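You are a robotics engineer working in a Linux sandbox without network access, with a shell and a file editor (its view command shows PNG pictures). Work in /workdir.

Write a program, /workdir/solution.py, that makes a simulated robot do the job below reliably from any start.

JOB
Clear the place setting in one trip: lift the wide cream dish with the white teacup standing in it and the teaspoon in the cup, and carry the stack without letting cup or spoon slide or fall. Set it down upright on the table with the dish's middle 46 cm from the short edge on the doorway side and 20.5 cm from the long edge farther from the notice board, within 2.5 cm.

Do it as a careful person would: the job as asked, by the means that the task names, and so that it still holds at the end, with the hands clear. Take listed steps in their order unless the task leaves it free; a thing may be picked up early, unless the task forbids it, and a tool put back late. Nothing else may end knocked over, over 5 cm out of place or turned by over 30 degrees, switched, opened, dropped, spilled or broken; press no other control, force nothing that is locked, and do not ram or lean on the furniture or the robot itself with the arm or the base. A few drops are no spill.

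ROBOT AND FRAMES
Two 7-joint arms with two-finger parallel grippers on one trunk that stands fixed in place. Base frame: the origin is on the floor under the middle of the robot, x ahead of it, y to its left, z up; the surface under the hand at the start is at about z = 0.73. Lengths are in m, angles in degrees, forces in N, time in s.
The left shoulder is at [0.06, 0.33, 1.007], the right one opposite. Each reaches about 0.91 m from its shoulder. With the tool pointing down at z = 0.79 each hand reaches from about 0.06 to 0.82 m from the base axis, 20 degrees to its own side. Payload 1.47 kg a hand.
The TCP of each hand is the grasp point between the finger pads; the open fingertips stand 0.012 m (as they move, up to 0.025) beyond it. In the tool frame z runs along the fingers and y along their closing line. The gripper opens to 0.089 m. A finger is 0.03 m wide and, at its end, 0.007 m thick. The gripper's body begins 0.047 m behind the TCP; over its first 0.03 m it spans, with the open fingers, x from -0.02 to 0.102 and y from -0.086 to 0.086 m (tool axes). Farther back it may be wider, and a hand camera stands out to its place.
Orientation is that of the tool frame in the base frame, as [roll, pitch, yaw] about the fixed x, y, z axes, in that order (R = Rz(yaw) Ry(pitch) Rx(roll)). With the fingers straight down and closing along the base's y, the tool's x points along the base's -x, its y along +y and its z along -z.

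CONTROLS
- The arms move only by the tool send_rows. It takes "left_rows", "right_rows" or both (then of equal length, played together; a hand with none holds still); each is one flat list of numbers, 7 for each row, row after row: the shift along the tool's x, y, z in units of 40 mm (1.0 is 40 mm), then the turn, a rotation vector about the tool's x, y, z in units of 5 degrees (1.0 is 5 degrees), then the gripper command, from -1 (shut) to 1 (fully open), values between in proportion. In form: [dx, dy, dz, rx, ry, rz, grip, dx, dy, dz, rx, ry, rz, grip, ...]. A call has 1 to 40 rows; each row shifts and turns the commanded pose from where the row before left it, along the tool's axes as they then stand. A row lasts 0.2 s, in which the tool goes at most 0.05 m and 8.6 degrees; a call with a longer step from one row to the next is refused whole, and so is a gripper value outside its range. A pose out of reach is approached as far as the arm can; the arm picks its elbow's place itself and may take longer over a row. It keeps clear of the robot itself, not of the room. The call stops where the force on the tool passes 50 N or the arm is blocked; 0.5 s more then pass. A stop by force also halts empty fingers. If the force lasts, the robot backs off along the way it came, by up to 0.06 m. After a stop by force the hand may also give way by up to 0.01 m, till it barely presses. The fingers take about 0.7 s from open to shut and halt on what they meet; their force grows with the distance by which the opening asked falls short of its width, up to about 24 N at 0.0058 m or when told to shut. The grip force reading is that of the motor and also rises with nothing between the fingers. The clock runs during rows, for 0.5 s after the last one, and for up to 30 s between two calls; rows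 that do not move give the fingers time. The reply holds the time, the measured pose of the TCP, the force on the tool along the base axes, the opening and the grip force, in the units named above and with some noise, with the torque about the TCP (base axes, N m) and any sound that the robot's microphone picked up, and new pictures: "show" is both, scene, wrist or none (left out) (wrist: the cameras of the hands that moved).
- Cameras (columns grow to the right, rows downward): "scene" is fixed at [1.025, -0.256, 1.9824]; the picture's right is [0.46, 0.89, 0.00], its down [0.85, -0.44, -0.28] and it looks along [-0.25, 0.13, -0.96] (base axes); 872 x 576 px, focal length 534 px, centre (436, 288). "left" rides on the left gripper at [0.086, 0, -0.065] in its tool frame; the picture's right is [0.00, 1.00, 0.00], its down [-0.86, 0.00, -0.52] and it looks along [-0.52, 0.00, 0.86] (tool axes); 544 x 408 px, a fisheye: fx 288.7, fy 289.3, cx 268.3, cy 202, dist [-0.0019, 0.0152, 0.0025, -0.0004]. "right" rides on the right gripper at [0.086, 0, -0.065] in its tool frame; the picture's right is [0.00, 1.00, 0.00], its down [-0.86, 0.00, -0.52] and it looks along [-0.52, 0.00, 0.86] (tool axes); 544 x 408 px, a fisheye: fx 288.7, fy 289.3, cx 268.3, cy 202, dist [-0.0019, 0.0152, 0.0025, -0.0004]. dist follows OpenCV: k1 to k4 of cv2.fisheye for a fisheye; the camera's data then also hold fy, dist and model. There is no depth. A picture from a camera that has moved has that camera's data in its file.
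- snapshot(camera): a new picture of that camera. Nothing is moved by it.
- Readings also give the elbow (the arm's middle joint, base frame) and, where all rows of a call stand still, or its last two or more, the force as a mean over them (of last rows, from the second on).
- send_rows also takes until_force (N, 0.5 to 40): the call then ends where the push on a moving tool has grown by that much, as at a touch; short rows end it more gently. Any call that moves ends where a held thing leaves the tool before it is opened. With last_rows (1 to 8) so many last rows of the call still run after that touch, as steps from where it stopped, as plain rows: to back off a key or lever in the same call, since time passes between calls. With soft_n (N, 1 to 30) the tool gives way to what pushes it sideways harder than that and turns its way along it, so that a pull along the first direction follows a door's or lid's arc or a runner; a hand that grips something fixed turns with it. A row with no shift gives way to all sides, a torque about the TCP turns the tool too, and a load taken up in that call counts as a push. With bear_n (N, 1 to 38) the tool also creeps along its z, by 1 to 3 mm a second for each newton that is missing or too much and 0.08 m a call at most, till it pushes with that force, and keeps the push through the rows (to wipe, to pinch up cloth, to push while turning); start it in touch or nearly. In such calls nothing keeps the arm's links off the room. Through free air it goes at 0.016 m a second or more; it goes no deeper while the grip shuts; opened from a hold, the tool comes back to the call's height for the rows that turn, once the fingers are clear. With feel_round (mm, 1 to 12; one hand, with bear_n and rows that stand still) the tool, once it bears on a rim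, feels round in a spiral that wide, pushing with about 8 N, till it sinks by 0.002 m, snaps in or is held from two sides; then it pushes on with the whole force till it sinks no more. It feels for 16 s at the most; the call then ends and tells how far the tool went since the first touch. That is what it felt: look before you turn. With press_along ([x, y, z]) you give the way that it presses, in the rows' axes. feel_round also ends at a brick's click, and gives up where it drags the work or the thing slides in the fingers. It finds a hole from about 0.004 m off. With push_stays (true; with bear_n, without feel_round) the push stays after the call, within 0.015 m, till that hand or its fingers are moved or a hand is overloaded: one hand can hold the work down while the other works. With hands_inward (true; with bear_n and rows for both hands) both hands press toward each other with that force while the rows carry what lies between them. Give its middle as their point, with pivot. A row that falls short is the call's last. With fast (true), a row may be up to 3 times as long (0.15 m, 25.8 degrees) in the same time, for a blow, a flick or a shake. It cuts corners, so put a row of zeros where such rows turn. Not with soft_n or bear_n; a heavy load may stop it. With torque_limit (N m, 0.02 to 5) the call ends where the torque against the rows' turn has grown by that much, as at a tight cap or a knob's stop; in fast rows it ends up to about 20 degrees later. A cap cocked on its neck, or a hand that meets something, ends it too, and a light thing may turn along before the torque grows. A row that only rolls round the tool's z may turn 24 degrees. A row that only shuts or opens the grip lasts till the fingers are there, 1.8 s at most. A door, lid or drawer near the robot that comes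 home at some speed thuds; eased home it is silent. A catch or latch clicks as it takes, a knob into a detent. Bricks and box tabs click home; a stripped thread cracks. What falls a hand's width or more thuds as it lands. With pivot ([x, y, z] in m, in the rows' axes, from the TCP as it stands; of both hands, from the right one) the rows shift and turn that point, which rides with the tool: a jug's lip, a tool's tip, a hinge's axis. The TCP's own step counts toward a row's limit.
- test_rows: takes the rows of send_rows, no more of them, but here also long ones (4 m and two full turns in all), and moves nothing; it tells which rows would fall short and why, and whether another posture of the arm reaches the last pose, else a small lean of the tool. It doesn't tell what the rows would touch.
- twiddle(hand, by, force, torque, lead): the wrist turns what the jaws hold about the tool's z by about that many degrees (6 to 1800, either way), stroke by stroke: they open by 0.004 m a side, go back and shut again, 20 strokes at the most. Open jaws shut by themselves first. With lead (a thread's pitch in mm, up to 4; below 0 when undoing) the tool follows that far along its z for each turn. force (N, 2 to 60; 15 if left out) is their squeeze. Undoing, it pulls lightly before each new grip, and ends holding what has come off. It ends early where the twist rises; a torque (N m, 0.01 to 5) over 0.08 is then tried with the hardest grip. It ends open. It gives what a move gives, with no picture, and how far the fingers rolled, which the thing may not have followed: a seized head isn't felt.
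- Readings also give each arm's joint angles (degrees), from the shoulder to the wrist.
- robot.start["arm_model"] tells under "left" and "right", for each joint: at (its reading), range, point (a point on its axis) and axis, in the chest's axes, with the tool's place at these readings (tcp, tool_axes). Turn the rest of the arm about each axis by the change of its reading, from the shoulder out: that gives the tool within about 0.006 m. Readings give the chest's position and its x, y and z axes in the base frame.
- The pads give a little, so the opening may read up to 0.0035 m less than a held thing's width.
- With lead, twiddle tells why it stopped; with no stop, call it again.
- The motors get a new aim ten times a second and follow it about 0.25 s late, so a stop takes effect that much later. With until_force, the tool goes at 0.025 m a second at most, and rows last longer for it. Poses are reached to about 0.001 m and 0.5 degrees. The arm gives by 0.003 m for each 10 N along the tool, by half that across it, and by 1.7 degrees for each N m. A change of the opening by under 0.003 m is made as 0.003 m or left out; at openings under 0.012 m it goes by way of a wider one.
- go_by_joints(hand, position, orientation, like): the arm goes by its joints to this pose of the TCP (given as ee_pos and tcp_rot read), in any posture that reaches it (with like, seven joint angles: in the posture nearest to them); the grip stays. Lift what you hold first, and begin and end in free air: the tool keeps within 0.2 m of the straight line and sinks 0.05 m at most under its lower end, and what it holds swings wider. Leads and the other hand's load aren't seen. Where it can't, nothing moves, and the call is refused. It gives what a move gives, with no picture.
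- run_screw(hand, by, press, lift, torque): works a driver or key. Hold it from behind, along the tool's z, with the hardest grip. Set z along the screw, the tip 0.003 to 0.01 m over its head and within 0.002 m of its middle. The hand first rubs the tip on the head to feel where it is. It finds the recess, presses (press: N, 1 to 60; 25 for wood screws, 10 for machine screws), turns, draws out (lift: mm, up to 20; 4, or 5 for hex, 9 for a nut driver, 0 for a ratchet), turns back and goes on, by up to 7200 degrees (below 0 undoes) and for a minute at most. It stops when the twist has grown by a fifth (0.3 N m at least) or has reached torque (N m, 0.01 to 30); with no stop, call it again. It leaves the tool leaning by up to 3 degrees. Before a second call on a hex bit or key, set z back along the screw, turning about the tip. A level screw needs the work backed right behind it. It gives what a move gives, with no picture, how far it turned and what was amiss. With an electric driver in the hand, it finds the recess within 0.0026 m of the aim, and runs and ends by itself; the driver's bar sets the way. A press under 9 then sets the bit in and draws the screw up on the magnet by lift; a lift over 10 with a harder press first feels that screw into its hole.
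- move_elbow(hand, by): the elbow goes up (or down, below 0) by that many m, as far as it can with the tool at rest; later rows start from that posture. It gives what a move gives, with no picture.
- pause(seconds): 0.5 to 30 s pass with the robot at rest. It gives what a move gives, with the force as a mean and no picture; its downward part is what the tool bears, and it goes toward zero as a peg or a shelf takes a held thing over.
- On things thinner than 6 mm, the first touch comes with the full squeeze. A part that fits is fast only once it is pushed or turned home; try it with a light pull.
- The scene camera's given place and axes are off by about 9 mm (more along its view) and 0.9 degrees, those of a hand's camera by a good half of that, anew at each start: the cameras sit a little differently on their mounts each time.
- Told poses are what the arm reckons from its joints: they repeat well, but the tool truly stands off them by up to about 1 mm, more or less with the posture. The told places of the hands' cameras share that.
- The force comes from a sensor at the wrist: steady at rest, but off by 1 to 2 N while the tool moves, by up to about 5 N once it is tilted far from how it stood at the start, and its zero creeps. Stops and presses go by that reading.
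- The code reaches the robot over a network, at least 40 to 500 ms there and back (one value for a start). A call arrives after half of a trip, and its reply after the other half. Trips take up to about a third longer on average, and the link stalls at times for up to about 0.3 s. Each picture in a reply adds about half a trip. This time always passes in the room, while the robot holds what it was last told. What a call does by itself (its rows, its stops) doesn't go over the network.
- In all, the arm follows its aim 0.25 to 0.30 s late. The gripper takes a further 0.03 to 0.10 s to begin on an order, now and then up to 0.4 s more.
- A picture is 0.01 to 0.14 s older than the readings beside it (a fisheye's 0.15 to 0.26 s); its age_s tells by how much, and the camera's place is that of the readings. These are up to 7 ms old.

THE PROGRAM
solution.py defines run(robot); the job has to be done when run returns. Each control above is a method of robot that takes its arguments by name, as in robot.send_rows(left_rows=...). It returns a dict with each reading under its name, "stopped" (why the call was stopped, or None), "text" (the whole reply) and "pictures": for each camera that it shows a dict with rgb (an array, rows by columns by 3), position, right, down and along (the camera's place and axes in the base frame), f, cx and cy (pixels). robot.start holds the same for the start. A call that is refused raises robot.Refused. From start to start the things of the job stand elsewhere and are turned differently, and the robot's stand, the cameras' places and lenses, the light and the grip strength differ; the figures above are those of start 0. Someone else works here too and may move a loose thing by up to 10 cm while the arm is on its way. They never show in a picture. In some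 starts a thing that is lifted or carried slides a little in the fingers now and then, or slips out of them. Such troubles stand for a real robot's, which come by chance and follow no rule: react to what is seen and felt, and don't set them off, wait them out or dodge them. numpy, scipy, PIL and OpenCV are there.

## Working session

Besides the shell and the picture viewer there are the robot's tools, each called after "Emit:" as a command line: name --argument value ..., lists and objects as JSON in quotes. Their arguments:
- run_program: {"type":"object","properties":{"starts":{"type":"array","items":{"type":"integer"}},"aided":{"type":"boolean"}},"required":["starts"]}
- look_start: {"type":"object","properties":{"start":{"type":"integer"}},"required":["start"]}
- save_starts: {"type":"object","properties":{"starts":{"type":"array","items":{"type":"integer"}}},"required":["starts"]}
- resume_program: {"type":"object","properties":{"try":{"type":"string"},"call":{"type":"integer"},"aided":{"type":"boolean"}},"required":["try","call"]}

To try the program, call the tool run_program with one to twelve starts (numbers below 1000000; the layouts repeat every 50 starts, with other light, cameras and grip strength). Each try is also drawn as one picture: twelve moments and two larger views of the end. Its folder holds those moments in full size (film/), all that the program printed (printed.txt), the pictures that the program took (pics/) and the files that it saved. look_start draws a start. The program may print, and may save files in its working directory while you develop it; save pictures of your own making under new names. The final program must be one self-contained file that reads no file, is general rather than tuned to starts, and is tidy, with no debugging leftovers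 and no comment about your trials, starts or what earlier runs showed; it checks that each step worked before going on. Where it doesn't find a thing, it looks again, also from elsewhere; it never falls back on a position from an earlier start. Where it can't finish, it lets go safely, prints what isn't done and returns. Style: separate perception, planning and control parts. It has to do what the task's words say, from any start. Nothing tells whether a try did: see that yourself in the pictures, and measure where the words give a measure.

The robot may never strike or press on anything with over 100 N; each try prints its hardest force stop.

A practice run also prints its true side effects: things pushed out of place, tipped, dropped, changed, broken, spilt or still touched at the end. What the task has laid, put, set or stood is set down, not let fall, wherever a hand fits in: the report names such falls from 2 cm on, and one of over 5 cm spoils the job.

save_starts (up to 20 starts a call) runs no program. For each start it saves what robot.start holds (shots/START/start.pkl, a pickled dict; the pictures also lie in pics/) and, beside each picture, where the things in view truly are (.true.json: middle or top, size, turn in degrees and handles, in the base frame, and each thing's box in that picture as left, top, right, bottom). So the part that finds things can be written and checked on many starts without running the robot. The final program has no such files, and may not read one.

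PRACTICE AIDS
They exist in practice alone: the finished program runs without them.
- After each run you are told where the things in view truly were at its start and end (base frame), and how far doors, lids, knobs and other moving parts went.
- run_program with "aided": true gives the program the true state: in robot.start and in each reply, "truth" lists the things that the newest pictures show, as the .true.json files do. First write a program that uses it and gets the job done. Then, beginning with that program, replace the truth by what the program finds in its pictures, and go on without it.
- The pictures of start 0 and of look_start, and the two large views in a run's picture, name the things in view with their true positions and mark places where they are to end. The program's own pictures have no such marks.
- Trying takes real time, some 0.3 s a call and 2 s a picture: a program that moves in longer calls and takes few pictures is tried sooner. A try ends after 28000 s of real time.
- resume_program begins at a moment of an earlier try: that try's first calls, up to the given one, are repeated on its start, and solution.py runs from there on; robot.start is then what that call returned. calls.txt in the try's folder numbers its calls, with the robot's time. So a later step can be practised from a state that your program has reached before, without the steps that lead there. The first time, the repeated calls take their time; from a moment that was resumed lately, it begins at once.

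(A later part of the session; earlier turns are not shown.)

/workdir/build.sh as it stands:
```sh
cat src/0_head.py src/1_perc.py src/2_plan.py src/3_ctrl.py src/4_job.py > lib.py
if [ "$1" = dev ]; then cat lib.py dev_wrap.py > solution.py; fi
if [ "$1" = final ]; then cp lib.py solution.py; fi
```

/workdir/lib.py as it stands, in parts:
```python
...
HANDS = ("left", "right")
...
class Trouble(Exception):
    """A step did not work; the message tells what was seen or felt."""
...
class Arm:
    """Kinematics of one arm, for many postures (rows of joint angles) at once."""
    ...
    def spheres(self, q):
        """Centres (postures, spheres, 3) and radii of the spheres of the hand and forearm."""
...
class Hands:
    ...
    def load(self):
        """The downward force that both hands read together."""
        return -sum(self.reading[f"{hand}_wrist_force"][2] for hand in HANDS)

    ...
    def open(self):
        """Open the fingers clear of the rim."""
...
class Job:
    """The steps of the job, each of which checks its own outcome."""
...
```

```bash
cd /workdir && for s in 4 6 12 17 11 13; do echo == $s; tail -n +12 runs/019_start$s/trace.txt | grep -v "look/look" | cut -c1-260; done
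```

```text
== 4
approach/move/glide            t33.0 | l [0.6999, 0.3376, 0.8774] F[0.2, -0.7, 0.2] w32.8 | r [0.6726, 0.019, 0.8774] F[-0.1, 0.1, 0.0] w33.2 | ta  [0.686, 0.18, 0.752] 0| spo [0.648, 0.18, 0.795] 48 
approach/move/glide            t38.6 | l [0.6998, 0.3372, 0.8069] F[-0.4, -0.2, -0.1] w32.8 | r [0.6727, 0.0181, 0.8073] F[0.1, 0.0, 0.0] w33.2 | ta  [0.686, 0.18, 0.752] 0| spo [0.648, 0.18, 0.795] 48 
approach/move/glide            t43.6 | l [0.6956, 0.2904, 0.78] F[0.4, -0.5, -0.2] w32.8 | r [0.6771, 0.0668, 0.7795] F[0.3, -0.1, -0.2] w33.2 | ta  [0.686, 0.18, 0.752] 0| spo [0.648, 0.18, 0.795] 48 
pinch/shut                     t49.6 | l [0.6954, 0.2907, 0.78] F[0.4, -0.1, 2.0] w10.4 | r [0.6772, 0.0671, 0.7804] F[0.2, -0.2, 2.5] w9.6 | ta  [0.686, 0.18, 0.752] 0| spo [0.648, 0.18, 0.794] 48 
pinch/glide                    t51.7 | l [0.6946, 0.2907, 0.7798] F[0.1, 6.1, 0.2] w10.4 | r [0.6775, 0.067, 0.7804] F[-2.8, -6.2, 4.1] w9.6 | ta  [0.686, 0.18, 0.753] 0| spo [0.648, 0.18, 0.794] 48 
carry/bear                     t55.2 | l [0.6941, 0.2906, 0.816] F[0.8, 4.6, -3.7] w10.4 | r [0.677, 0.0669, 0.8139] F[-0.9, -5.0, -3.2] w10.0 | ta  [0.685, 0.18, 0.787] 1| spo [0.648, 0.179, 0.829] 48 
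carry/bear                     t58.9 | l [0.6598, 0.1822, 0.8169] F[1.1, 4.2, -3.5] w10.0 | r [0.6111, -0.0371, 0.8143] F[-1.1, -4.9, -3.4] w10.0 | ta  [0.635, 0.074, 0.788] 1| spo [0.598, 0.078, 0.83] 48 
carry/bear                     t62.6 | l [0.6263, 0.0741, 0.816] F[2.7, 8.6, -4.0] w8.0 | r [0.547, -0.1417, 0.8149] F[-2.4, -8.8, -2.9] w9.6 | ta  [0.586, -0.035, 0.787] 0| spo [0.556, -0.027, 0.825] 44 
carry/bear                     t66.3 | l [0.5927, -0.0363, 0.8154] F[5.4, 9.6, -4.8] w7.2 | r [0.4807, -0.2396, 0.816] F[-5.4, -9.8, -3.0] w9.2 | ta  [0.533, -0.139, 0.787] 1| spo [0.505, -0.127, 0.825] 44 
carry/bear                     t68.8 | l [0.5936, -0.0354, 0.8159] F[5.7, 9.7, -4.0] w7.2 | r [0.4824, -0.2392, 0.8159] F[-6.2, -9.7, -3.0] w9.2 | ta  [0.534, -0.139, 0.787] 1| spo [0.506, -0.127, 0.825] 44 
let_go/set_down/glide          t71.8 | l [0.5941, -0.0357, 0.783] F[6.0, 9.3, -3.7] w7.2 | r [0.4829, -0.2393, 0.7838] F[-5.9, -9.4, -3.1] w9.2 | ta  [0.534, -0.139, 0.754] 1| spo [0.506, -0.127, 0.793] 44 
let_go/set_down/glide          t73.2 | l [0.5944, -0.0361, 0.7821] F[5.2, 9.8, -2.4] w7.2 | r [0.483, -0.2396, 0.7818] F[-6.3, -10.4, -1.3] w9.2 | ta  [0.535, -0.139, 0.753] 1| spo [0.506, -0.127, 0.791] 44 
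let_go/set_down/glide          t74.7 | l [0.5946, -0.0362, 0.7822] F[4.2, 10.5, 0.4] w7.2 | r [0.4828, -0.2394, 0.7814] F[-5.7, -9.6, 0.1] w9.2 | ta  [0.535, -0.139, 0.753] 0| spo [0.506, -0.127, 0.791] 44 
let_go/relax/glide             t77.6 | l [0.5942, -0.0359, 0.7821] F[0.5, 0.3, -2.3] w6.8 | r [0.4831, -0.2397, 0.7812] F[-1.1, -1.6, -2.4] w9.2 | ta  [0.535, -0.139, 0.753] 0| spo [0.506, -0.127, 0.791] 43 
let_go/set_down/glide          t79.1 | l [0.5944, -0.0362, 0.7823] F[-1.3, 1.3, 2.0] w6.8 | r [0.4832, -0.2401, 0.7803] F[-0.7, 0.0, 1.4] w9.2 | ta  [0.535, -0.139, 0.752] 0| spo [0.506, -0.128, 0.791] 43 
let_go/open                    t80.8 | l [0.5941, -0.0365, 0.7809] F[-0.2, -0.3, -0.8] w32.4 | r [0.4831, -0.2399, 0.7794] F[0.1, 0.2, 0.2] w32.8 | ta  [0.535, -0.139, 0.752] 0| spo [0.506, -0.128, 0.791] 43 
let_go/move/glide              t82.9 | l [0.6164, 0.0057, 0.8084] F[0.2, -0.7, -0.8] w32.4 | r [0.4599, -0.2814, 0.8063] F[-0.1, 0.3, 0.1] w32.8 | ta  [0.535, -0.139, 0.752] 0| spo [0.506, -0.128, 0.791] 43 
let_go/move/glide              t85.4 | l [0.6161, 0.0056, 0.9808] F[-0.3, -0.4, -0.6] w32.4 | r [0.4588, -0.2816, 0.9785] F[0.0, 0.2, 0.1] w32.8 | ta  [0.535, -0.139, 0.752] 0| spo [0.506, -0.128, 0.791] 43 
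== 6
approach/move/glide            t31.9 | l [0.7529, 0.2826, 0.8785] F[0.3, -1.3, -1.1] w32.8 | r [0.6515, -0.0191, 0.8764] F[-0.2, -0.1, 1.8] w32.8 | ta  [0.709, 0.13, 0.752] 0| spo [0.671, 0.13, 0.795] 48 
approach/move/glide            t37.5 | l [0.7529, 0.2823, 0.8096] F[0.5, -1.4, -1.2] w32.8 | r [0.6506, -0.0191, 0.8058] F[0.4, 0.4, 2.0] w32.8 | ta  [0.709, 0.13, 0.752] 0| spo [0.671, 0.13, 0.795] 48 
approach/move/glide            t42.5 | l [0.7542, 0.2349, 0.7821] F[0.5, -1.4, -1.1] w32.8 | r [0.6677, 0.0252, 0.7776] F[0.0, 0.1, 2.0] w32.8 | ta  [0.709, 0.13, 0.752] 0| spo [0.671, 0.13, 0.795] 48 
pinch/shut                     t49.5 | l [0.754, 0.2351, 0.7822] F[-0.4, -1.9, -1.0] w11.2 | r [0.6682, 0.0267, 0.7792] F[-0.5, 2.1, 4.1] w10.8 | ta  [0.709, 0.13, 0.753] 0| spo [0.671, 0.13, 0.795] 48 
pinch/glide                    t51.6 | l [0.754, 0.235, 0.7826] F[2.4, 3.1, -0.6] w11.2 | r [0.6689, 0.0264, 0.7789] F[-5.0, -3.5, 6.4] w11.2 | ta  [0.709, 0.13, 0.753] 0| spo [0.672, 0.129, 0.795] 48 
carry/bear                     t55.0 | l [0.754, 0.2334, 0.8202] F[2.6, 1.6, -4.0] w10.8 | r [0.6689, 0.0246, 0.8122] F[-2.5, -2.8, -2.4] w12.0 | ta  [0.709, 0.129, 0.788] 2| spo [0.671, 0.127, 0.83] 47 
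carry/bear                     t58.7 | l [0.7219, 0.1236, 0.8203] F[2.5, 1.9, -3.7] w10.4 | r [0.6179, -0.0763, 0.8128] F[-2.5, -2.9, -2.8] w11.6 | ta  [0.668, 0.023, 0.788] 2| spo [0.63, 0.025, 0.83] 48 
carry/bear                     t62.4 | l [0.6904, 0.0124, 0.8209] F[2.5, 2.1, -3.5] w10.4 | r [0.5675, -0.1767, 0.8136] F[-2.4, -2.9, -2.2] w11.6 | ta  [0.627, -0.082, 0.789] 1| spo [0.59, -0.077, 0.831] 48 
carry/bear                     t66.1 | l [0.6606, -0.0955, 0.8208] F[5.0, 5.6, -3.1] w9.2 | r [0.5155, -0.2793, 0.8145] F[-5.6, -6.5, -2.4] w9.2 | ta  [0.587, -0.187, 0.788] 1| spo [0.556, -0.18, 0.826] 43 
carry/bear                     t69.0 | l [0.6605, -0.0981, 0.8213] F[5.2, 5.5, -3.7] w9.2 | r [0.5147, -0.2812, 0.8146] F[-5.1, -6.5, -2.2] w9.2 | ta  [0.586, -0.189, 0.788] 1| spo [0.556, -0.182, 0.826] 43 
let_go/set_down/glide          t72.1 | l [0.6598, -0.0979, 0.7871] F[5.2, 5.1, -3.8] w9.7 | r [0.5141, -0.2812, 0.7804] F[-5.2, -6.0, -2.2] w9.2 | ta  [0.586, -0.189, 0.754] 1| spo [0.555, -0.182, 0.792] 43 
let_go/set_down/glide          t73.5 | l [0.6603, -0.0979, 0.7865] F[4.7, 5.3, -2.3] w9.7 | r [0.5146, -0.2809, 0.7797] F[-4.5, -5.7, -0.5] w9.2 | ta  [0.586, -0.189, 0.754] 1| spo [0.556, -0.182, 0.792] 43 
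let_go/set_down/glide          t75.0 | l [0.6604, -0.0979, 0.7864] F[4.7, 5.7, -0.4] w9.7 | r [0.5148, -0.2811, 0.7797] F[-5.9, -5.8, 4.0] w9.2 | ta  [0.587, -0.189, 0.754] 1| spo [0.556, -0.182, 0.792] 43 
let_go/relax/glide             t77.9 | l [0.6613, -0.0985, 0.7868] F[-0.2, -1.3, -2.0] w8.8 | r [0.5143, -0.2812, 0.7792] F[0.3, 0.1, 3.9] w8.8 | ta  [0.587, -0.189, 0.754] 2| spo [0.556, -0.182, 0.792] 43 
let_go/open                    t80.5 | l [0.6615, -0.0988, 0.7884] F[0.4, -1.4, -1.1] w33.2 | r [0.5144, -0.2802, 0.7783] F[-0.1, 0.2, 1.6] w33.2 | ta  [0.587, -0.189, 0.752] 0| spo [0.557, -0.181, 0.791] 43 
let_go/move/glide              t82.7 | l [0.6716, -0.0521, 0.8146] F[0.0, -1.5, -0.9] w33.2 | r [0.4852, -0.3182, 0.8056] F[-0.3, 0.5, 1.3] w33.2 | ta  [0.587, -0.189, 0.752] 0| spo [0.557, -0.181, 0.791] 43 
let_go/move/glide              t85.2 | l [0.6711, -0.0516, 0.9848] F[0.2, -1.5, -1.0] w33.2 | r [0.4848, -0.3186, 0.9766] F[-0.2, 0.2, 1.6] w33.2 | ta  [0.587, -0.189, 0.752] 0| spo [0.557, -0.181, 0.791] 43 
== 12
approach/move/glide            t33.6 | l [0.5718, 0.3287, 0.8767] F[-0.3, -0.4, -0.5] w32.9 | r [0.4573, 0.0303, 0.8764] F[0.7, -0.1, 0.5] w32.9 | ta  [0.514, 0.18, 0.752] 0| spo [0.476, 0.18, 0.795] 48 
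approach/move/glide            t39.7 | l [0.5722, 0.3292, 0.8064] F[-0.3, -0.6, -0.4] w32.9 | r [0.4571, 0.0298, 0.8062] F[0.8, -0.2, 0.6] w32.9 | ta  [0.514, 0.18, 0.752] 0| spo [0.476, 0.18, 0.795] 48 
approach/move/glide            t45.1 | l [0.555, 0.2848, 0.779] F[-0.4, 0.1, -0.6] w32.9 | r [0.4745, 0.0738, 0.7794] F[0.4, -0.3, 0.4] w32.9 | ta  [0.514, 0.18, 0.752] 0| spo [0.476, 0.18, 0.795] 48 
pinch/shut                     t51.7 | l [0.5549, 0.2843, 0.7799] F[0.1, -0.2, 2.0] w10.1 | r [0.4742, 0.0744, 0.78] F[0.5, -0.5, 3.1] w10.1 | ta  [0.514, 0.18, 0.752] 0| spo [0.477, 0.18, 0.794] 48 
pinch/glide                    t53.9 | l [0.5544, 0.2848, 0.78] F[3.3, 4.7, 0.6] w10.1 | r [0.4746, 0.0746, 0.78] F[-2.4, -9.2, 5.8] w10.1 | ta  [0.514, 0.18, 0.753] 0| spo [0.477, 0.18, 0.794] 48 
carry/bear                     t57.5 | l [0.5535, 0.2857, 0.8173] F[2.4, 5.8, -2.5] w9.5 | r [0.4745, 0.0752, 0.8145] F[-2.4, -6.6, -4.6] w10.9 | ta  [0.513, 0.181, 0.788] 1| spo [0.476, 0.18, 0.83] 48 
carry/bear                     t61.1 | l [0.5663, 0.1781, 0.8172] F[1.9, 6.2, -3.1] w9.5 | r [0.4776, -0.0289, 0.8155] F[-2.1, -6.4, -4.3] w10.5 | ta  [0.521, 0.075, 0.789] 1| spo [0.484, 0.076, 0.831] 48 
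carry/bear                     t64.7 | l [0.5782, 0.0711, 0.8165] F[2.9, 6.4, -3.0] w10.1 | r [0.4795, -0.1315, 0.8163] F[-3.0, -6.6, -4.0] w10.1 | ta  [0.528, -0.03, 0.789] 0| spo [0.491, -0.027, 0.831] 48 
carry/bear                     t68.3 | l [0.5896, -0.0369, 0.8165] F[2.9, 6.7, -3.4] w10.1 | r [0.4819, -0.2349, 0.817] F[-3.0, -6.4, -3.8] w10.1 | ta  [0.535, -0.135, 0.789] 0| spo [0.499, -0.13, 0.831] 48 
carry/bear                     t71.5 | l [0.5896, -0.04, 0.8163] F[3.1, 6.2, -3.4] w10.1 | r [0.4817, -0.2378, 0.817] F[-3.0, -6.3, -3.6] w10.1 | ta  [0.535, -0.138, 0.789] 0| spo [0.499, -0.133, 0.831] 48 
let_go/set_down/glide          t74.7 | l [0.5899, -0.0401, 0.7822] F[3.4, 6.8, -3.3] w10.1 | r [0.4819, -0.238, 0.7832] F[-3.0, -7.1, -4.0] w10.1 | ta  [0.535, -0.138, 0.756] 0| spo [0.499, -0.133, 0.797] 48 
let_go/set_down/glide          t76.3 | l [0.5899, -0.0402, 0.7803] F[3.5, 6.7, -3.2] w10.1 | r [0.4823, -0.2378, 0.7816] F[-3.0, -7.2, -4.1] w10.1 | ta  [0.536, -0.138, 0.753] 0| spo [0.499, -0.133, 0.795] 48 
let_go/set_down/glide          t77.9 | l [0.5897, -0.0402, 0.78] F[3.8, 5.4, -1.9] w10.1 | r [0.4824, -0.2379, 0.7801] F[-3.5, -7.1, -1.7] w10.1 | ta  [0.536, -0.138, 0.753] 0| spo [0.499, -0.133, 0.794] 48 
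let_go/set_down/glide          t79.5 | l [0.5901, -0.0403, 0.78] F[3.0, 7.0, 1.2] w10.1 | r [0.4824, -0.2379, 0.78] F[-2.9, -6.0, 0.4] w10.1 | ta  [0.536, -0.138, 0.752] 0| spo [0.499, -0.134, 0.794] 48 
let_go/relax/glide             t82.1 | l [0.5912, -0.0402, 0.7796] F[-1.2, -0.1, -1.7] w9.5 | r [0.4835, -0.2382, 0.7796] F[-0.2, 0.1, -1.3] w9.5 | ta  [0.537, -0.139, 0.753] 0| spo [0.5, -0.134, 0.794] 48 
let_go/set_down/glide          t83.7 | l [0.5913, -0.0402, 0.7795] F[-1.8, -0.9, 2.2] w9.5 | r [0.4836, -0.2382, 0.7795] F[0.9, 0.9, 3.6] w9.5 | ta  [0.537, -0.139, 0.752] 0| spo [0.501, -0.134, 0.794] 48 
let_go/open                    t85.5 | l [0.5918, -0.0393, 0.7781] F[0.0, -0.4, -0.8] w33.3 | r [0.4831, -0.2391, 0.7779] F[0.3, -0.1, 0.3] w33.3 | ta  [0.537, -0.139, 0.752] 0| spo [0.501, -0.134, 0.794] 48 
let_go/move/glide              t87.7 | l [0.6146, 0.0032, 0.8044] F[0.0, -0.2, -0.4] w33.3 | r [0.4604, -0.2806, 0.8053] F[0.3, 0.3, 0.5] w33.3 | ta  [0.537, -0.139, 0.752] 0| spo [0.501, -0.134, 0.794] 48 
let_go/move/glide              t90.3 | l [0.614, 0.0029, 0.9793] F[-0.2, -0.2, -0.8] w33.3 | r [0.4605, -0.281, 0.9796] F[0.3, 0.2, 0.4] w33.3 | ta  [0.537, -0.139, 0.752] 0| spo [0.501, -0.134, 0.794] 48 
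== 17
approach/move/glide            t37.2 | l [0.6944, 0.4149, 0.879] F[-1.5, -0.1, -0.4] w33.3 | r [0.5929, 0.1132, 0.8766] F[3.0, 1.4, -1.3] w32.9 | ta  [0.65, 0.262, 0.752] 0| spo [0.613, 0.262, 0.795] 48 
approach/move/glide            t44.0 | l [0.6946, 0.4155, 0.8088] F[-1.2, -0.1, -0.5] w33.3 | r [0.5924, 0.1142, 0.806] F[2.8, 1.6, -0.9] w32.9 | ta  [0.65, 0.262, 0.752] 0| spo [0.613, 0.262, 0.795] 48 
approach/move/glide            t50.0 | l [0.6965, 0.3686, 0.7818] F[-1.3, -0.3, -0.8] w33.3 | r [0.6097, 0.1593, 0.7785] F[3.3, 1.3, -1.2] w32.9 | ta  [0.65, 0.262, 0.752] 0| spo [0.613, 0.262, 0.795] 48 
pinch/shut                     t57.3 | l [0.6963, 0.3683, 0.7822] F[0.6, 0.5, 1.7] w10.7 | r [0.6096, 0.1592, 0.779] F[3.1, 1.2, 1.1] w11.1 | ta  [0.65, 0.262, 0.752] 0| spo [0.612, 0.262, 0.794] 48 
pinch/glide                    t59.7 | l [0.6952, 0.3691, 0.7819] F[4.0, 6.0, 0.5] w10.7 | r [0.6105, 0.1594, 0.779] F[-1.9, -8.1, 3.3] w11.1 | ta  [0.65, 0.262, 0.752] 0| spo [0.612, 0.262, 0.794] 48 
carry/bear                     t63.5 | l [0.6944, 0.3692, 0.8177] F[2.0, 6.6, -4.7] w10.7 | r [0.6098, 0.1597, 0.8132] F[-0.6, -5.4, -4.7] w11.5 | ta  [0.649, 0.263, 0.787] 0| spo [0.612, 0.262, 0.829] 48 
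carry/bear                     t67.5 | l [0.6784, 0.2545, 0.8172] F[2.0, 9.1, -4.5] w10.7 | r [0.5849, 0.0418, 0.8132] F[-0.7, -8.0, -4.1] w8.9 | ta  [0.629, 0.15, 0.786] 1| spo [0.598, 0.149, 0.824] 44 
carry/bear                     t71.5 | l [0.6637, 0.1359, 0.8169] F[3.1, 9.9, -3.8] w10.7 | r [0.5589, -0.074, 0.8136] F[-2.0, -9.0, -4.3] w7.8 | ta  [0.61, 0.034, 0.786] 1| spo [0.579, 0.035, 0.824] 44 
carry/bear                     t75.5 | l [0.6484, 0.0166, 0.8166] F[3.3, 10.3, -4.3] w10.7 | r [0.5327, -0.1878, 0.8146] F[-2.1, -9.0, -4.5] w7.8 | ta  [0.589, -0.083, 0.786] 0| spo [0.559, -0.08, 0.824] 44 
carry/bear                     t80.3 | l [0.6433, 0.0113, 0.8157] F[4.0, 10.4, -4.0] w10.7 | r [0.5283, -0.1936, 0.8145] F[-2.8, -9.0, -5.0] w7.8 | ta  [0.585, -0.089, 0.786] 0| spo [0.554, -0.086, 0.824] 44 
let_go/set_down/glide          t83.5 | l [0.6432, 0.0108, 0.7857] F[2.9, 10.3, -4.5] w10.7 | r [0.5278, -0.1941, 0.7836] F[-2.1, -8.9, -4.1] w7.8 | ta  [0.584, -0.089, 0.755] 0| spo [0.554, -0.086, 0.793] 44 
let_go/set_down/glide          t85.3 | l [0.6429, 0.0109, 0.7833] F[3.0, 9.7, -3.7] w10.7 | r [0.5272, -0.1936, 0.7816] F[-2.1, -8.6, -4.7] w7.8 | ta  [0.584, -0.089, 0.753] 1| spo [0.553, -0.086, 0.791] 44 
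let_go/set_down/glide          t87.1 | l [0.6432, 0.0111, 0.7829] F[3.0, 9.9, -2.6] w10.7 | r [0.5274, -0.1934, 0.7814] F[-2.5, -8.9, -1.8] w7.8 | ta  [0.584, -0.089, 0.753] 0| spo [0.554, -0.085, 0.791] 43 
let_go/set_down/glide          t88.9 | l [0.6437, 0.0112, 0.7822] F[3.1, 11.2, 0.5] w10.7 | r [0.5276, -0.1932, 0.7815] F[-3.2, -9.7, 1.7] w7.8 | ta  [0.585, -0.089, 0.752] 0| spo [0.554, -0.085, 0.791] 43 
let_go/relax/glide             t92.9 | l [0.6436, 0.0122, 0.7821] F[-0.4, 0.5, 2.0] w10.7 | r [0.5277, -0.1929, 0.7811] F[1.7, -1.6, 1.3] w7.0 | ta  [0.585, -0.088, 0.752] 0| spo [0.554, -0.085, 0.791] 43 
let_go/open                    t95.1 | l [0.6435, 0.012, 0.781] F[-1.7, -0.3, -0.4] w33.3 | r [0.5275, -0.1917, 0.78] F[2.7, 1.5, -1.1] w32.9 | ta  [0.585, -0.088, 0.752] 0| spo [0.554, -0.085, 0.791] 43 
let_go/move/glide              t97.5 | l [0.6484, 0.0604, 0.809] F[-1.4, -0.6, -0.7] w33.3 | r [0.5047, -0.2334, 0.8071] F[2.9, 1.4, -1.2] w32.9 | ta  [0.585, -0.088, 0.752] 0| spo [0.554, -0.085, 0.791] 43 
let_go/move/glide              t100.3 | l [0.6478, 0.0594, 0.9798] F[-1.6, -0.3, -0.7] w33.3 | r [0.5047, -0.2339, 0.9783] F[2.6, 1.8, -1.3] w32.9 | ta  [0.585, -0.088, 0.752] 0| spo [0.554, -0.085, 0.791] 43 
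== 11
approach/move/glide            t30.8 | l [0.4217, 0.3354, 0.8769] F[0.7, 0.3, -0.5] w32.9 | r [0.3506, 0.0246, 0.8753] F[-0.3, 0.1, -0.2] w32.9 | ta  [0.387, 0.18, 0.752] 0| spo [0.349, 0.18, 0.795] 48 
approach/move/glide            t36.1 | l [0.4224, 0.3355, 0.8068] F[0.7, 0.5, -0.5] w32.9 | r [0.3497, 0.0258, 0.806] F[0.1, 0.3, -0.3] w32.9 | ta  [0.387, 0.18, 0.752] 0| spo [0.349, 0.18, 0.795] 48 
approach/move/glide            t40.7 | l [0.4116, 0.2894, 0.7796] F[1.0, 0.5, -0.5] w32.9 | r [0.3613, 0.0724, 0.7781] F[0.0, 0.0, -0.4] w32.9 | ta  [0.387, 0.18, 0.752] 0| spo [0.349, 0.18, 0.795] 48 
pinch/shut                     t46.5 | l [0.4115, 0.2897, 0.7799] F[1.5, 1.1, -0.2] w9.6 | r [0.3613, 0.073, 0.7787] F[-0.1, -0.7, 2.2] w10.3 | ta  [0.387, 0.18, 0.753] 0| spo [0.349, 0.18, 0.795] 48 
pinch/glide                    t48.5 | l [0.4115, 0.2898, 0.78] F[2.6, 7.9, -0.3] w9.6 | r [0.3613, 0.0731, 0.7787] F[-2.8, -11.9, 5.6] w10.8 | ta  [0.387, 0.18, 0.753] 0| spo [0.349, 0.18, 0.795] 48 
carry/bear                     t51.8 | l [0.412, 0.2896, 0.8189] F[3.5, 9.0, -3.5] w9.1 | r [0.3613, 0.0726, 0.8147] F[-2.3, -8.3, -4.4] w11.3 | ta  [0.387, 0.18, 0.79] 1| spo [0.35, 0.179, 0.832] 48 
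carry/bear                     t55.2 | l [0.4544, 0.1821, 0.819] F[3.3, 7.1, -2.9] w9.1 | r [0.3839, -0.0291, 0.8152] F[-2.8, -6.1, -4.7] w11.3 | ta  [0.42, 0.076, 0.79] 1| spo [0.382, 0.078, 0.832] 48 
carry/bear                     t58.6 | l [0.4964, 0.0735, 0.819] F[3.9, 6.3, -2.9] w9.1 | r [0.406, -0.1302, 0.815] F[-4.0, -5.8, -5.2] w11.3 | ta  [0.452, -0.029, 0.79] 1| spo [0.415, -0.023, 0.832] 48 
carry/bear                     t62.1 | l [0.5386, -0.0357, 0.8184] F[4.4, 6.0, -2.5] w9.1 | r [0.4293, -0.2302, 0.8146] F[-3.8, -5.4, -5.1] w11.3 | ta  [0.484, -0.134, 0.789] 1| spo [0.448, -0.124, 0.831] 48 
carry/bear                     t65.0 | l [0.5389, -0.0403, 0.8188] F[4.5, 5.9, -2.8] w9.1 | r [0.4299, -0.2348, 0.8145] F[-3.8, -5.4, -4.7] w11.3 | ta  [0.485, -0.138, 0.79] 1| spo [0.449, -0.129, 0.832] 48 
let_go/set_down/glide          t67.9 | l [0.5386, -0.0405, 0.7849] F[4.5, 6.2, -3.2] w9.1 | r [0.4292, -0.2352, 0.7802] F[-3.9, -5.5, -3.9] w11.3 | ta  [0.484, -0.139, 0.756] 1| spo [0.448, -0.129, 0.797] 48 
let_go/set_down/glide          t69.3 | l [0.5388, -0.0405, 0.7831] F[4.5, 5.8, -3.3] w9.1 | r [0.4296, -0.2349, 0.7782] F[-3.9, -5.4, -3.9] w11.3 | ta  [0.484, -0.139, 0.754] 1| spo [0.448, -0.129, 0.795] 48 
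let_go/set_down/glide          t70.7 | l [0.5388, -0.0404, 0.7824] F[4.5, 6.5, -0.7] w9.1 | r [0.43, -0.2349, 0.7784] F[-4.7, -6.5, -0.1] w11.3 | ta  [0.485, -0.139, 0.753] 1| spo [0.449, -0.129, 0.795] 48 
let_go/relax/glide             t72.7 | l [0.539, -0.0406, 0.7834] F[1.5, 0.6, -0.4] w8.4 | r [0.4297, -0.2352, 0.7778] F[-0.7, -2.6, 4.7] w10.8 | ta  [0.485, -0.139, 0.754] 1| spo [0.448, -0.13, 0.795] 47 
let_go/open                    t75.1 | l [0.5388, -0.0406, 0.7833] F[0.3, 0.4, -0.4] w33.1 | r [0.4294, -0.2352, 0.7778] F[0.1, 0.0, -0.3] w32.9 | ta  [0.485, -0.138, 0.752] 0| spo [0.449, -0.128, 0.794] 48 
let_go/move/glide              t77.3 | l [0.5624, 0.0021, 0.8099] F[0.4, 0.4, -0.4] w33.1 | r [0.4063, -0.2766, 0.802] F[0.2, -0.1, -0.3] w32.9 | ta  [0.485, -0.138, 0.752] 0| spo [0.449, -0.128, 0.794] 48 
let_go/move/glide              t78.3 | l [0.5622, 0.0021, 0.8086] F[0.3, 0.5, -0.2] w32.9 | r [0.4069, -0.2772, 0.8055] F[-0.1, -0.1, -0.3] w32.9 | ta  [0.485, -0.138, 0.752] 0| spo [0.449, -0.128, 0.794] 48 
let_go/move/glide              t80.7 | l [0.5623, 0.0014, 0.9809] F[0.2, 0.6, -0.7] w32.9 | r [0.4073, -0.2771, 0.9774] F[0.2, -0.1, -0.6] w32.9 | ta  [0.485, -0.138, 0.752] 0| spo [0.449, -0.128, 0.794] 48 
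== 13
approach/move/glide            t36.3 | l [0.4989, 0.334, 0.8766] F[0.0, -0.1, -0.3] w32.8 | r [0.4275, 0.0228, 0.8764] F[-0.2, 0.1, 0.1] w32.8 | ta  [0.463, 0.18, 0.752] 0| spo [0.425, 0.18, 0.795] 48 
approach/move/glide            t42.0 | l [0.4996, 0.3337, 0.8068] F[0.2, 0.0, -0.5] w32.8 | r [0.4274, 0.0227, 0.8068] F[-0.2, 0.0, 0.1] w32.8 | ta  [0.463, 0.18, 0.752] 0| spo [0.425, 0.18, 0.795] 48 
approach/move/glide            t47.0 | l [0.4884, 0.2881, 0.7795] F[0.1, 0.0, -0.5] w32.8 | r [0.4385, 0.0697, 0.7798] F[0.2, -0.1, -0.2] w32.8 | ta  [0.463, 0.18, 0.752] 0| spo [0.425, 0.18, 0.795] 48 
pinch/shut                     t52.9 | l [0.4884, 0.2883, 0.7795] F[0.9, 0.6, 1.8] w9.9 | r [0.4387, 0.0693, 0.7798] F[-0.7, -0.5, 0.0] w9.3 | ta  [0.463, 0.18, 0.753] 0| spo [0.426, 0.18, 0.795] 48 
pinch/glide                    t55.0 | l [0.4885, 0.2886, 0.7796] F[2.3, 6.6, 1.4] w9.9 | r [0.4391, 0.0697, 0.7795] F[-4.2, -10.0, 1.9] w9.3 | ta  [0.463, 0.18, 0.752] 0| spo [0.426, 0.18, 0.794] 48 
carry/bear                     t58.5 | l [0.4879, 0.289, 0.8173] F[2.8, 7.4, -4.0] w9.9 | r [0.4388, 0.07, 0.8171] F[-2.6, -7.7, -3.2] w9.6 | ta  [0.463, 0.181, 0.79] 0| spo [0.426, 0.18, 0.832] 48 
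carry/bear                     t62.2 | l [0.5341, 0.1813, 0.817] F[2.7, 6.4, -3.5] w9.9 | r [0.4744, -0.035, 0.8167] F[-2.4, -6.4, -3.7] w9.3 | ta  [0.504, 0.074, 0.79] 0| spo [0.467, 0.076, 0.832] 48 
carry/bear                     t65.9 | l [0.5795, 0.0734, 0.8169] F[2.5, 5.9, -3.6] w9.9 | r [0.5096, -0.14, 0.8174] F[-2.4, -5.9, -3.6] w9.3 | ta  [0.544, -0.032, 0.79] 0| spo [0.507, -0.029, 0.832] 48 
carry/bear                     t69.7 | l [0.6262, -0.0334, 0.8161] F[3.6, 6.4, -4.0] w9.3 | r [0.5455, -0.2457, 0.8178] F[-3.4, -6.7, -2.9] w8.7 | ta  [0.586, -0.14, 0.789] 1| spo [0.555, -0.136, 0.828] 43 
carry/bear                     t72.3 | l [0.6265, -0.0316, 0.8156] F[3.5, 6.7, -4.2] w9.3 | r [0.5457, -0.2438, 0.8176] F[-3.4, -6.8, -3.4] w8.7 | ta  [0.586, -0.138, 0.789] 1| spo [0.555, -0.134, 0.827] 43 
let_go/set_down/glide          t75.4 | l [0.6271, -0.0296, 0.782] F[4.0, 8.0, -4.5] w7.5 | r [0.5455, -0.2448, 0.7842] F[-3.9, -8.1, -2.8] w8.7 | ta  [0.586, -0.14, 0.755] 1| spo [0.556, -0.135, 0.793] 44 
let_go/set_down/glide          t76.9 | l [0.6271, -0.0299, 0.7807] F[3.4, 8.3, -2.6] w7.5 | r [0.5457, -0.2453, 0.7824] F[-4.0, -7.8, -1.7] w8.7 | ta  [0.586, -0.14, 0.753] 1| spo [0.556, -0.135, 0.792] 44 
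let_go/set_down/glide          t78.4 | l [0.6273, -0.0302, 0.7809] F[1.9, 9.4, 0.4] w7.5 | r [0.5451, -0.2453, 0.7815] F[-4.3, -8.5, 0.4] w8.7 | ta  [0.586, -0.14, 0.753] 1| spo [0.556, -0.136, 0.791] 44 
let_go/relax/glide             t81.2 | l [0.6274, -0.0303, 0.7812] F[0.9, 0.4, -1.0] w7.2 | r [0.5453, -0.2456, 0.7804] F[-0.4, -1.1, -1.3] w8.7 | ta  [0.586, -0.14, 0.753] 0| spo [0.556, -0.136, 0.791] 43 
let_go/set_down/glide          t82.7 | l [0.6274, -0.0302, 0.7815] F[1.1, -0.8, 2.2] w7.2 | r [0.5455, -0.2458, 0.7798] F[-0.3, -0.7, 0.8] w8.7 | ta  [0.586, -0.14, 0.753] 0| spo [0.556, -0.136, 0.791] 43 
let_go/open                    t84.6 | l [0.6281, -0.0294, 0.7793] F[0.1, -0.1, -0.7] w32.8 | r [0.5453, -0.2461, 0.7782] F[-0.1, -0.2, 0.3] w33.1 | ta  [0.586, -0.14, 0.752] 0| spo [0.556, -0.136, 0.791] 43 
let_go/move/glide              t86.7 | l [0.6438, 0.0152, 0.8065] F[0.1, -0.2, -0.7] w32.8 | r [0.5275, -0.2907, 0.8053] F[-0.1, -0.2, 0.0] w33.1 | ta  [0.586, -0.14, 0.752] 0| spo [0.556, -0.136, 0.791] 43 
let_go/move/glide              t89.2 | l [0.6437, 0.015, 0.9799] F[0.2, -0.1, -0.7] w32.8 | r [0.5266, -0.2915, 0.9784] F[-0.2, -0.3, -0.1] w33.1 | ta  [0.586, -0.14, 0.752] 0| spo [0.556, -0.136, 0.791] 43 
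```

```bash
cd /workdir && cat > dev_inject.py <<'E'

_MODE = {}
_run2 = run
def run(robot):
    mode = int(abs(robot.start['left_ee_pos'][0]) * 1e4 + 0.5) % 6
    print('mode', mode)
    count = {'confirm': 0, 'bear': 0}
    confirm, bear, goal = Job.confirm_dish, Job.bear, Job.goal
    def confirm2(self):
        count['confirm'] += 1
        if mode in (0, 1, 2) and count['confirm'] == {0: 1, 1: 3, 2: 4}[mode]: raise Trouble('injected confirm')
        confirm(self)
    def bear2(self, *a):
        bear(self, *a)
        count['bear'] += 1
        if mode in (3, 4, 5) and count['bear'] == {3: 1, 4: 2, 5: 3}[mode]: raise Trouble('injected bear')
    Job.confirm_dish, Job.bear = confirm2, bear2
    _run2(robot)
E
cat lib.py dev_wrap.py dev_inject.py > solution.py
python3 - <<'E'
import pickle,glob
for p in sorted(glob.glob('shots/*/start.pkl'),key=lambda p:int(p.split('/')[1])):
    s=pickle.load(open(p,'rb')); print(p.split('/')[1], int(abs(s['left_ee_pos'][0])*1e4+.5)%6, end=' | ')
E
```

```text
0 2 | 1 1 | 2 1 | 3 2 | 4 2 | 5 5 | 6 4 | 7 5 | 8 0 | 9 0 | 10 5 | 11 3 | 12 1 | 13 5 | 14 4 | 15 3 | 16 4 | 17 3 | 18 3 | 19 2 | 
```

Emit:
run_program --starts '[8,1,3,15,14,7]' --aided true

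```text
start 8: the program ran to its end; ended at 139 s after 49 calls; force stops 0; side effects: none; picture: runs/020_start8/film.png
truly, at the start (base frame, m): pasta bowl middle [0.548, 0.18, 0.752], turned -90.0 degrees; canteen table top top [0.705, 0.0, 0.73], turned -90.0 degrees; teaspoon middle [0.51, 0.18, 0.795], turned 0.0 degrees; teacup middle [0.548, 0.168, 0.767], turned -90.0 degrees; mug middle [0.55, -0.42, 0.777], turned 82.0 degrees
truly, at the end (base frame, m): pasta bowl middle [0.536, -0.137, 0.752], turned -98.0 degrees; canteen table top top [0.705, 0.0, 0.73], turned -90.0 degrees; teaspoon middle [0.5, -0.132, 0.794], turned -8.0 degrees; teacup middle [0.535, -0.149, 0.767], turned -98.0 degrees; mug middle [0.55, -0.42, 0.777], turned 82.0 degrees; tea towel middle [0.83, -0.199, 0.731], its own corners [[0.651, -0.386, 0.731], [0.951, -0.421, 0.731], [1.001, -0.021, 0.731], [0.702, 0.013, 0.731]], 100% lying open
mode 0
Attempt 1: injected confirm.
The dish stands 0.0 cm from its place. Cup and spoon are in it. Done.

start 1: the program ran to its end; ended at 146 s after 54 calls; force stops 0; side effects: none; picture: runs/020_start1/film.png
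truly, at the start (base frame, m): pasta bowl middle [0.526, 0.23, 0.752], turned -90.0 degrees; canteen table top top [0.755, 0.05, 0.73], turned -90.0 degrees; teaspoon middle [0.489, 0.23, 0.795], turned 0.0 degrees; teacup middle [0.526, 0.218, 0.767], turned -90.0 degrees; mug middle [0.6, -0.37, 0.777], turned 82.0 degrees
truly, at the end (base frame, m): pasta bowl middle [0.585, -0.09, 0.752], turned -98.0 degrees; canteen table top top [0.755, 0.05, 0.73], turned -90.0 degrees; teaspoon middle [0.548, -0.084, 0.794], turned -8.0 degrees; mug middle [0.6, -0.37, 0.777], turned 82.0 degrees; teacup middle [0.584, -0.101, 0.767], turned -98.0 degrees; tea towel middle [0.88, -0.149, 0.731], its own corners [[0.701, -0.336, 0.731], [1.001, -0.371, 0.731], [1.051, 0.029, 0.731], [0.752, 0.063, 0.731]], 100% lying open
mode 1
Attempt 1: injected confirm.
The dish stands 0.1 cm from its place. Cup and spoon are in it. Done.

start 3: the program ran to its end; ended at 139 s after 58 calls; force stops 0; side effects: none; picture: runs/020_start3/film.png
truly, at the start (base frame, m): pasta bowl middle [0.681, 0.18, 0.752], turned -90.0 degrees; canteen table top top [0.755, 0.0, 0.73], turned -90.0 degrees; teaspoon middle [0.643, 0.18, 0.795], turned 0.0 degrees; teacup middle [0.681, 0.168, 0.767], turned -90.0 degrees
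truly, at the end (base frame, m): pasta bowl middle [0.587, -0.139, 0.752], turned -98.0 degrees; canteen table top top [0.755, 0.0, 0.73], turned -90.0 degrees; teaspoon middle [0.55, -0.134, 0.794], turned -7.0 degrees; teacup middle [0.585, -0.151, 0.767], turned -98.0 degrees; mug middle [0.6, -0.42, 0.777], turned 82.0 degrees; tea towel middle [0.88, -0.199, 0.731], its own corners [[0.701, -0.386, 0.731], [1.001, -0.421, 0.731], [1.051, -0.021, 0.731], [0.752, 0.013, 0.731]], 100% lying open
mode 2
Attempt 1: injected confirm.
The dish stands 0.1 cm from its place. Cup and spoon are in it. Done.

start 15: the program ran to its end; ended at 191 s after 65 calls; force stops 0; side effects: none; picture: runs/020_start15/film.png
truly, at the start (base frame, m): pasta bowl middle [0.443, 0.13, 0.752], turned -90.0 degrees; canteen table top top [0.705, -0.05, 0.73], turned -90.0 degrees; teaspoon middle [0.405, 0.13, 0.795], turned 0.0 degrees; teacup middle [0.443, 0.118, 0.767], turned -90.0 degrees; mug middle [0.55, -0.47, 0.777], turned 82.0 degrees; mug middle [0.793, 0.412, 0.777], turned -90.0 degrees
truly, at the end (base frame, m): pasta bowl middle [0.535, -0.189, 0.752], turned -106.0 degrees; canteen table top top [0.705, -0.05, 0.73], turned -90.0 degrees; teaspoon middle [0.5, -0.179, 0.794], turned -15.0 degrees; teacup middle [0.532, -0.2, 0.767], turned -106.0 degrees; mug middle [0.55, -0.47, 0.777], turned 82.0 degrees; tea towel middle [0.83, -0.249, 0.731], its own corners [[0.651, -0.436, 0.731], [0.951, -0.471, 0.731], [1.001, -0.071, 0.731], [0.702, -0.037, 0.731]], 100% lying open
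mode 3
Attempt 1: injected bear.
The dish stands 0.1 cm from its place. Cup and spoon are in it. Done.

start 14: the program ran to its end; ended at 171 s after 68 calls; force stops 0; side effects: none; picture: runs/020_start14/film.png
truly, at the start (base frame, m): pasta bowl middle [0.65, 0.324, 0.752], turned -90.0 degrees; canteen table top top [0.755, 0.05, 0.73], turned -90.0 degrees; teaspoon middle [0.612, 0.324, 0.795], turned 0.0 degrees; teacup middle [0.65, 0.312, 0.767], turned -90.0 degrees; mug middle [0.6, -0.37, 0.777], turned 82.0 degrees
truly, at the end (base frame, m): pasta bowl middle [0.585, -0.089, 0.752], turned -102.0 degrees; canteen table top top [0.755, 0.05, 0.73], turned -90.0 degrees; teaspoon middle [0.555, -0.082, 0.791], turned -13.0 degrees; teacup middle [0.583, -0.101, 0.767], turned -102.0 degrees; mug middle [0.6, -0.37, 0.777], turned 82.0 degrees; tea towel middle [0.88, -0.149, 0.731], its own corners [[0.701, -0.336, 0.731], [1.001, -0.37, 0.731], [1.051, 0.029, 0.731], [0.752, 0.064, 0.731]], 100% lying open
mode 4
Attempt 1: injected bear.
The dish stands 0.0 cm from its place. Cup and spoon are in it. Done.

start 7: the program ran to its end; ended at 189 s after 67 calls; force stops 0; side effects: none; picture: runs/020_start7/film.png
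truly, at the start (base frame, m): pasta bowl middle [0.6, 0.18, 0.752], turned -90.0 degrees; canteen table top top [0.655, 0.0, 0.73], turned -90.0 degrees; mug middle [0.5, -0.42, 0.777], turned 82.0 degrees; tea towel middle [0.78, -0.199, 0.731], its own corners [[0.601, -0.386, 0.731], [0.901, -0.421, 0.731], [0.951, -0.021, 0.731], [0.652, 0.013, 0.731]], 100% lying open; teaspoon middle [0.562, 0.18, 0.795], turned 0.0 degrees; teacup middle [0.6, 0.168, 0.767], turned -90.0 degrees
truly, at the end (base frame, m): pasta bowl middle [0.486, -0.139, 0.752], turned -88.0 degrees; canteen table top top [0.655, 0.0, 0.73], turned -90.0 degrees; teaspoon middle [0.45, -0.14, 0.794], turned 2.0 degrees; teacup middle [0.487, -0.151, 0.767], turned -88.0 degrees; mug middle [0.5, -0.42, 0.777], turned 82.0 degrees; tea towel middle [0.78, -0.199, 0.731], its own corners [[0.601, -0.386, 0.731], [0.901, -0.421, 0.731], [0.951, -0.021, 0.731], [0.652, 0.013, 0.731]], 100% lying open
mode 5
Attempt 1: injected bear.
The dish stands 0.1 cm from its place. Cup and spoon are in it. Done.
```

```bash
cd /workdir && sh build.sh && cat > c1.py <<'E'
import glob,sys,pickle,numpy as np
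from lib import *
for d in sorted(glob.glob('runs/018*')+glob.glob('runs/019*')+glob.glob('runs/02*')):
    try: log=pickle.load(open(d+'/log.pkl','rb'))
    except Exception: continue
    arms={h:Arm(log[0][1],h) for h in HANDS}
    out=[]
    for (t0,a),(t1,b) in zip(log,log[1:]):
        if t1.startswith('survey') or (t0.startswith('survey') and t1.startswith('approach')):
            for h in HANDS:
                q0,q1=np.radians(a[h+'_joint angles']),np.radians(b[h+'_joint angles'])
                q=np.linspace(q0,q1,40)
                c,r=arms[h].spheres(q)
                low=(c[...,2]-r).min()-0.73
                if np.abs(q1-q0).max()>1.5 or low<0.2: out.append('%s %.0f° %.3f'%(h[0],np.degrees(np.abs(q1-q0).max()),low))
    print(d[5:],' | '.join(out))
E
python3 c1.py; grep swing runs/020_start15/trace.txt | cut -c1-150
```

```text
018_start0 l 131° 0.209 | r 284° 0.175
018_start4 l 144° 0.209 | r 131° 0.209
019_start11 l 114° 0.210 | r 129° 0.022
019_start12 l 116° 0.210 | r 126° 0.067
019_start13 l 117° 0.210 | r 287° 0.209
019_start17 l 133° 0.212 | r 107° 0.137
019_start4 l 145° 0.209 | r 131° 0.209
019_start6 l 137° 0.213 | r 133° 0.168
020_start1 l 120° 0.210 | r 300° 0.209 | l 108° 0.038 | r 266° 0.040 | l 302° 0.365 | l 306° 0.404 | l 124° 0.209 | r 298° 0.209
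020_start14 l 121° 0.212 | r 94° 0.134 | l 115° 0.015 | r 88° 0.012 | l 296° 0.365 | l 297° 0.405 | l 121° 0.213 | r 101° 0.107
020_start15 l 106° 0.210 | r 282° 0.210 | l 95° 0.012 | r 251° 0.013 | l 297° 0.365 | l 295° 0.405 | l 111° 0.210 | r 284° 0.210
020_start3 l 123° 0.212 | r 109° 0.091 | l 117° 0.016 | r 94° -0.020 | l 291° 0.365 | l 295° 0.404 | l 128° 0.213 | r 110° 0.094
020_start7 l 130° 0.210 | r 285° 0.178 | l 119° 0.012 | r 255° 0.012 | l 301° 0.365 | l 303° 0.405 | l 140° 0.209 | r 135° 0.199
020_start8 l 125° 0.209 | r 122° 0.070 | l 126° 0.209 | r 120° 0.057 | l 302° 0.365 | l 302° 0.403 | l 126° 0.209 | r 129° 0.077
survey/swing                   t1.2 | l [0.4497, 0.1602, 1.0803] F[0.3, 0.4, 0.5] w88.7 | r [0.4269, -0.1797, 1.0462] F[0.0, 0.0, -0.1] w88.7 | ta  [0
survey/swing                   t2.5 | l [0.4499, 0.1602, 1.0801] F[0.1, 0.0, 0.1] w88.7 | r [0.45, -0.1599, 1.0805] F[0.3, 0.2, -0.2] w88.7 | ta  [0.4
survey/swing                   t6.8 | l [0.6008, 0.4201, 1.1195] F[0.0, -0.1, -0.1] w88.7 | r [0.45, -0.1601, 1.0801] F[0.4, -0.3, 0.1] w88.7 | ta  [0
survey/swing                   t8.7 | l [0.6001, 0.4197, 1.1199] F[-0.1, 0.1, 0.1] w88.7 | r [0.5294, -0.5016, 1.1203] F[0.0, -0.3, -0.2] w88.7 | ta  
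survey/swing                   t12.8 | l [0.3803, 0.2499, 1.1195] F[0.0, 0.2, 0.0] w88.7 | r [0.5299, -0.4999, 1.1201] F[0.1, 0.0, -0.3] w88.7 | ta  [
survey/swing                   t14.9 | l [0.38, 0.2503, 1.1199] F[0.0, -0.1, 0.2] w88.7 | r [0.3793, -0.3605, 1.1199] F[-0.1, -0.1, -0.1] w88.7 | ta  
hover/swing                    t24.6 | l [0.4784, 0.2864, 0.976] F[0.2, 0.2, -0.3] w88.7 | r [0.38, -0.3602, 1.1198] F[0.2, 0.1, -0.6] w88.7 | ta  [0.
hover/swing                    t31.2 | l [0.4784, 0.2865, 0.977] F[0.0, 0.3, -0.5] w88.7 | r [0.4066, -0.0248, 0.9766] F[0.3, -0.8, 0.2] w88.7 | ta  [
survey/swing                   t82.3 | l [0.4805, 0.1795, 1.1202] F[-0.6, -0.2, 0.1] w33.3 | r [0.4069, -0.0246, 0.9784] F[0.5, -1.3, -0.1] w33.3 | ta
survey/swing                   t89.1 | l [0.4803, 0.1796, 1.12] F[0.0, 0.1, 0.0] w33.3 | r [0.4797, -0.1402, 1.1199] F[-0.1, -0.6, -0.2] w33.3 | ta  [
survey/swing                   t97.8 | l [0.6303, 0.4397, 1.1599] F[0.1, 0.1, 0.2] w33.3 | r [0.48, -0.1401, 1.1199] F[0.3, -0.1, -0.3] w33.3 | ta  [0
survey/swing                   t99.6 | l [0.6302, 0.4404, 1.1596] F[0.0, -0.1, 0.4] w33.3 | r [0.5601, -0.4803, 1.1597] F[0.0, 0.2, 0.2] w33.3 | ta  [
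survey/swing                   t108.2 | l [0.4097, 0.2703, 1.1605] F[0.1, 0.2, 0.0] w33.3 | r [0.5601, -0.48, 1.1596] F[-0.1, 0.2, -0.1] w33.3 | ta  [
survey/swing                   t110.5 | l [0.4098, 0.2698, 1.1603] F[0.2, 0.3, 0.1] w33.3 | r [0.4096, -0.3397, 1.1596] F[-0.3, 0.0, 0.1] w33.3 | ta  
hover/swing                    t120.3 | l [0.478, 0.2864, 0.9768] F[0.1, 0.0, -0.2] w33.3 | r [0.4096, -0.3397, 1.1597] F[0.0, -0.1, -0.2] w33.3 | ta 
hover/swing                    t126.9 | l [0.478, 0.2864, 0.9768] F[0.2, 0.3, -0.4] w33.3 | r [0.4057, -0.0246, 0.9761] F[1.0, -0.9, -0.5] w33.3 | ta 
```

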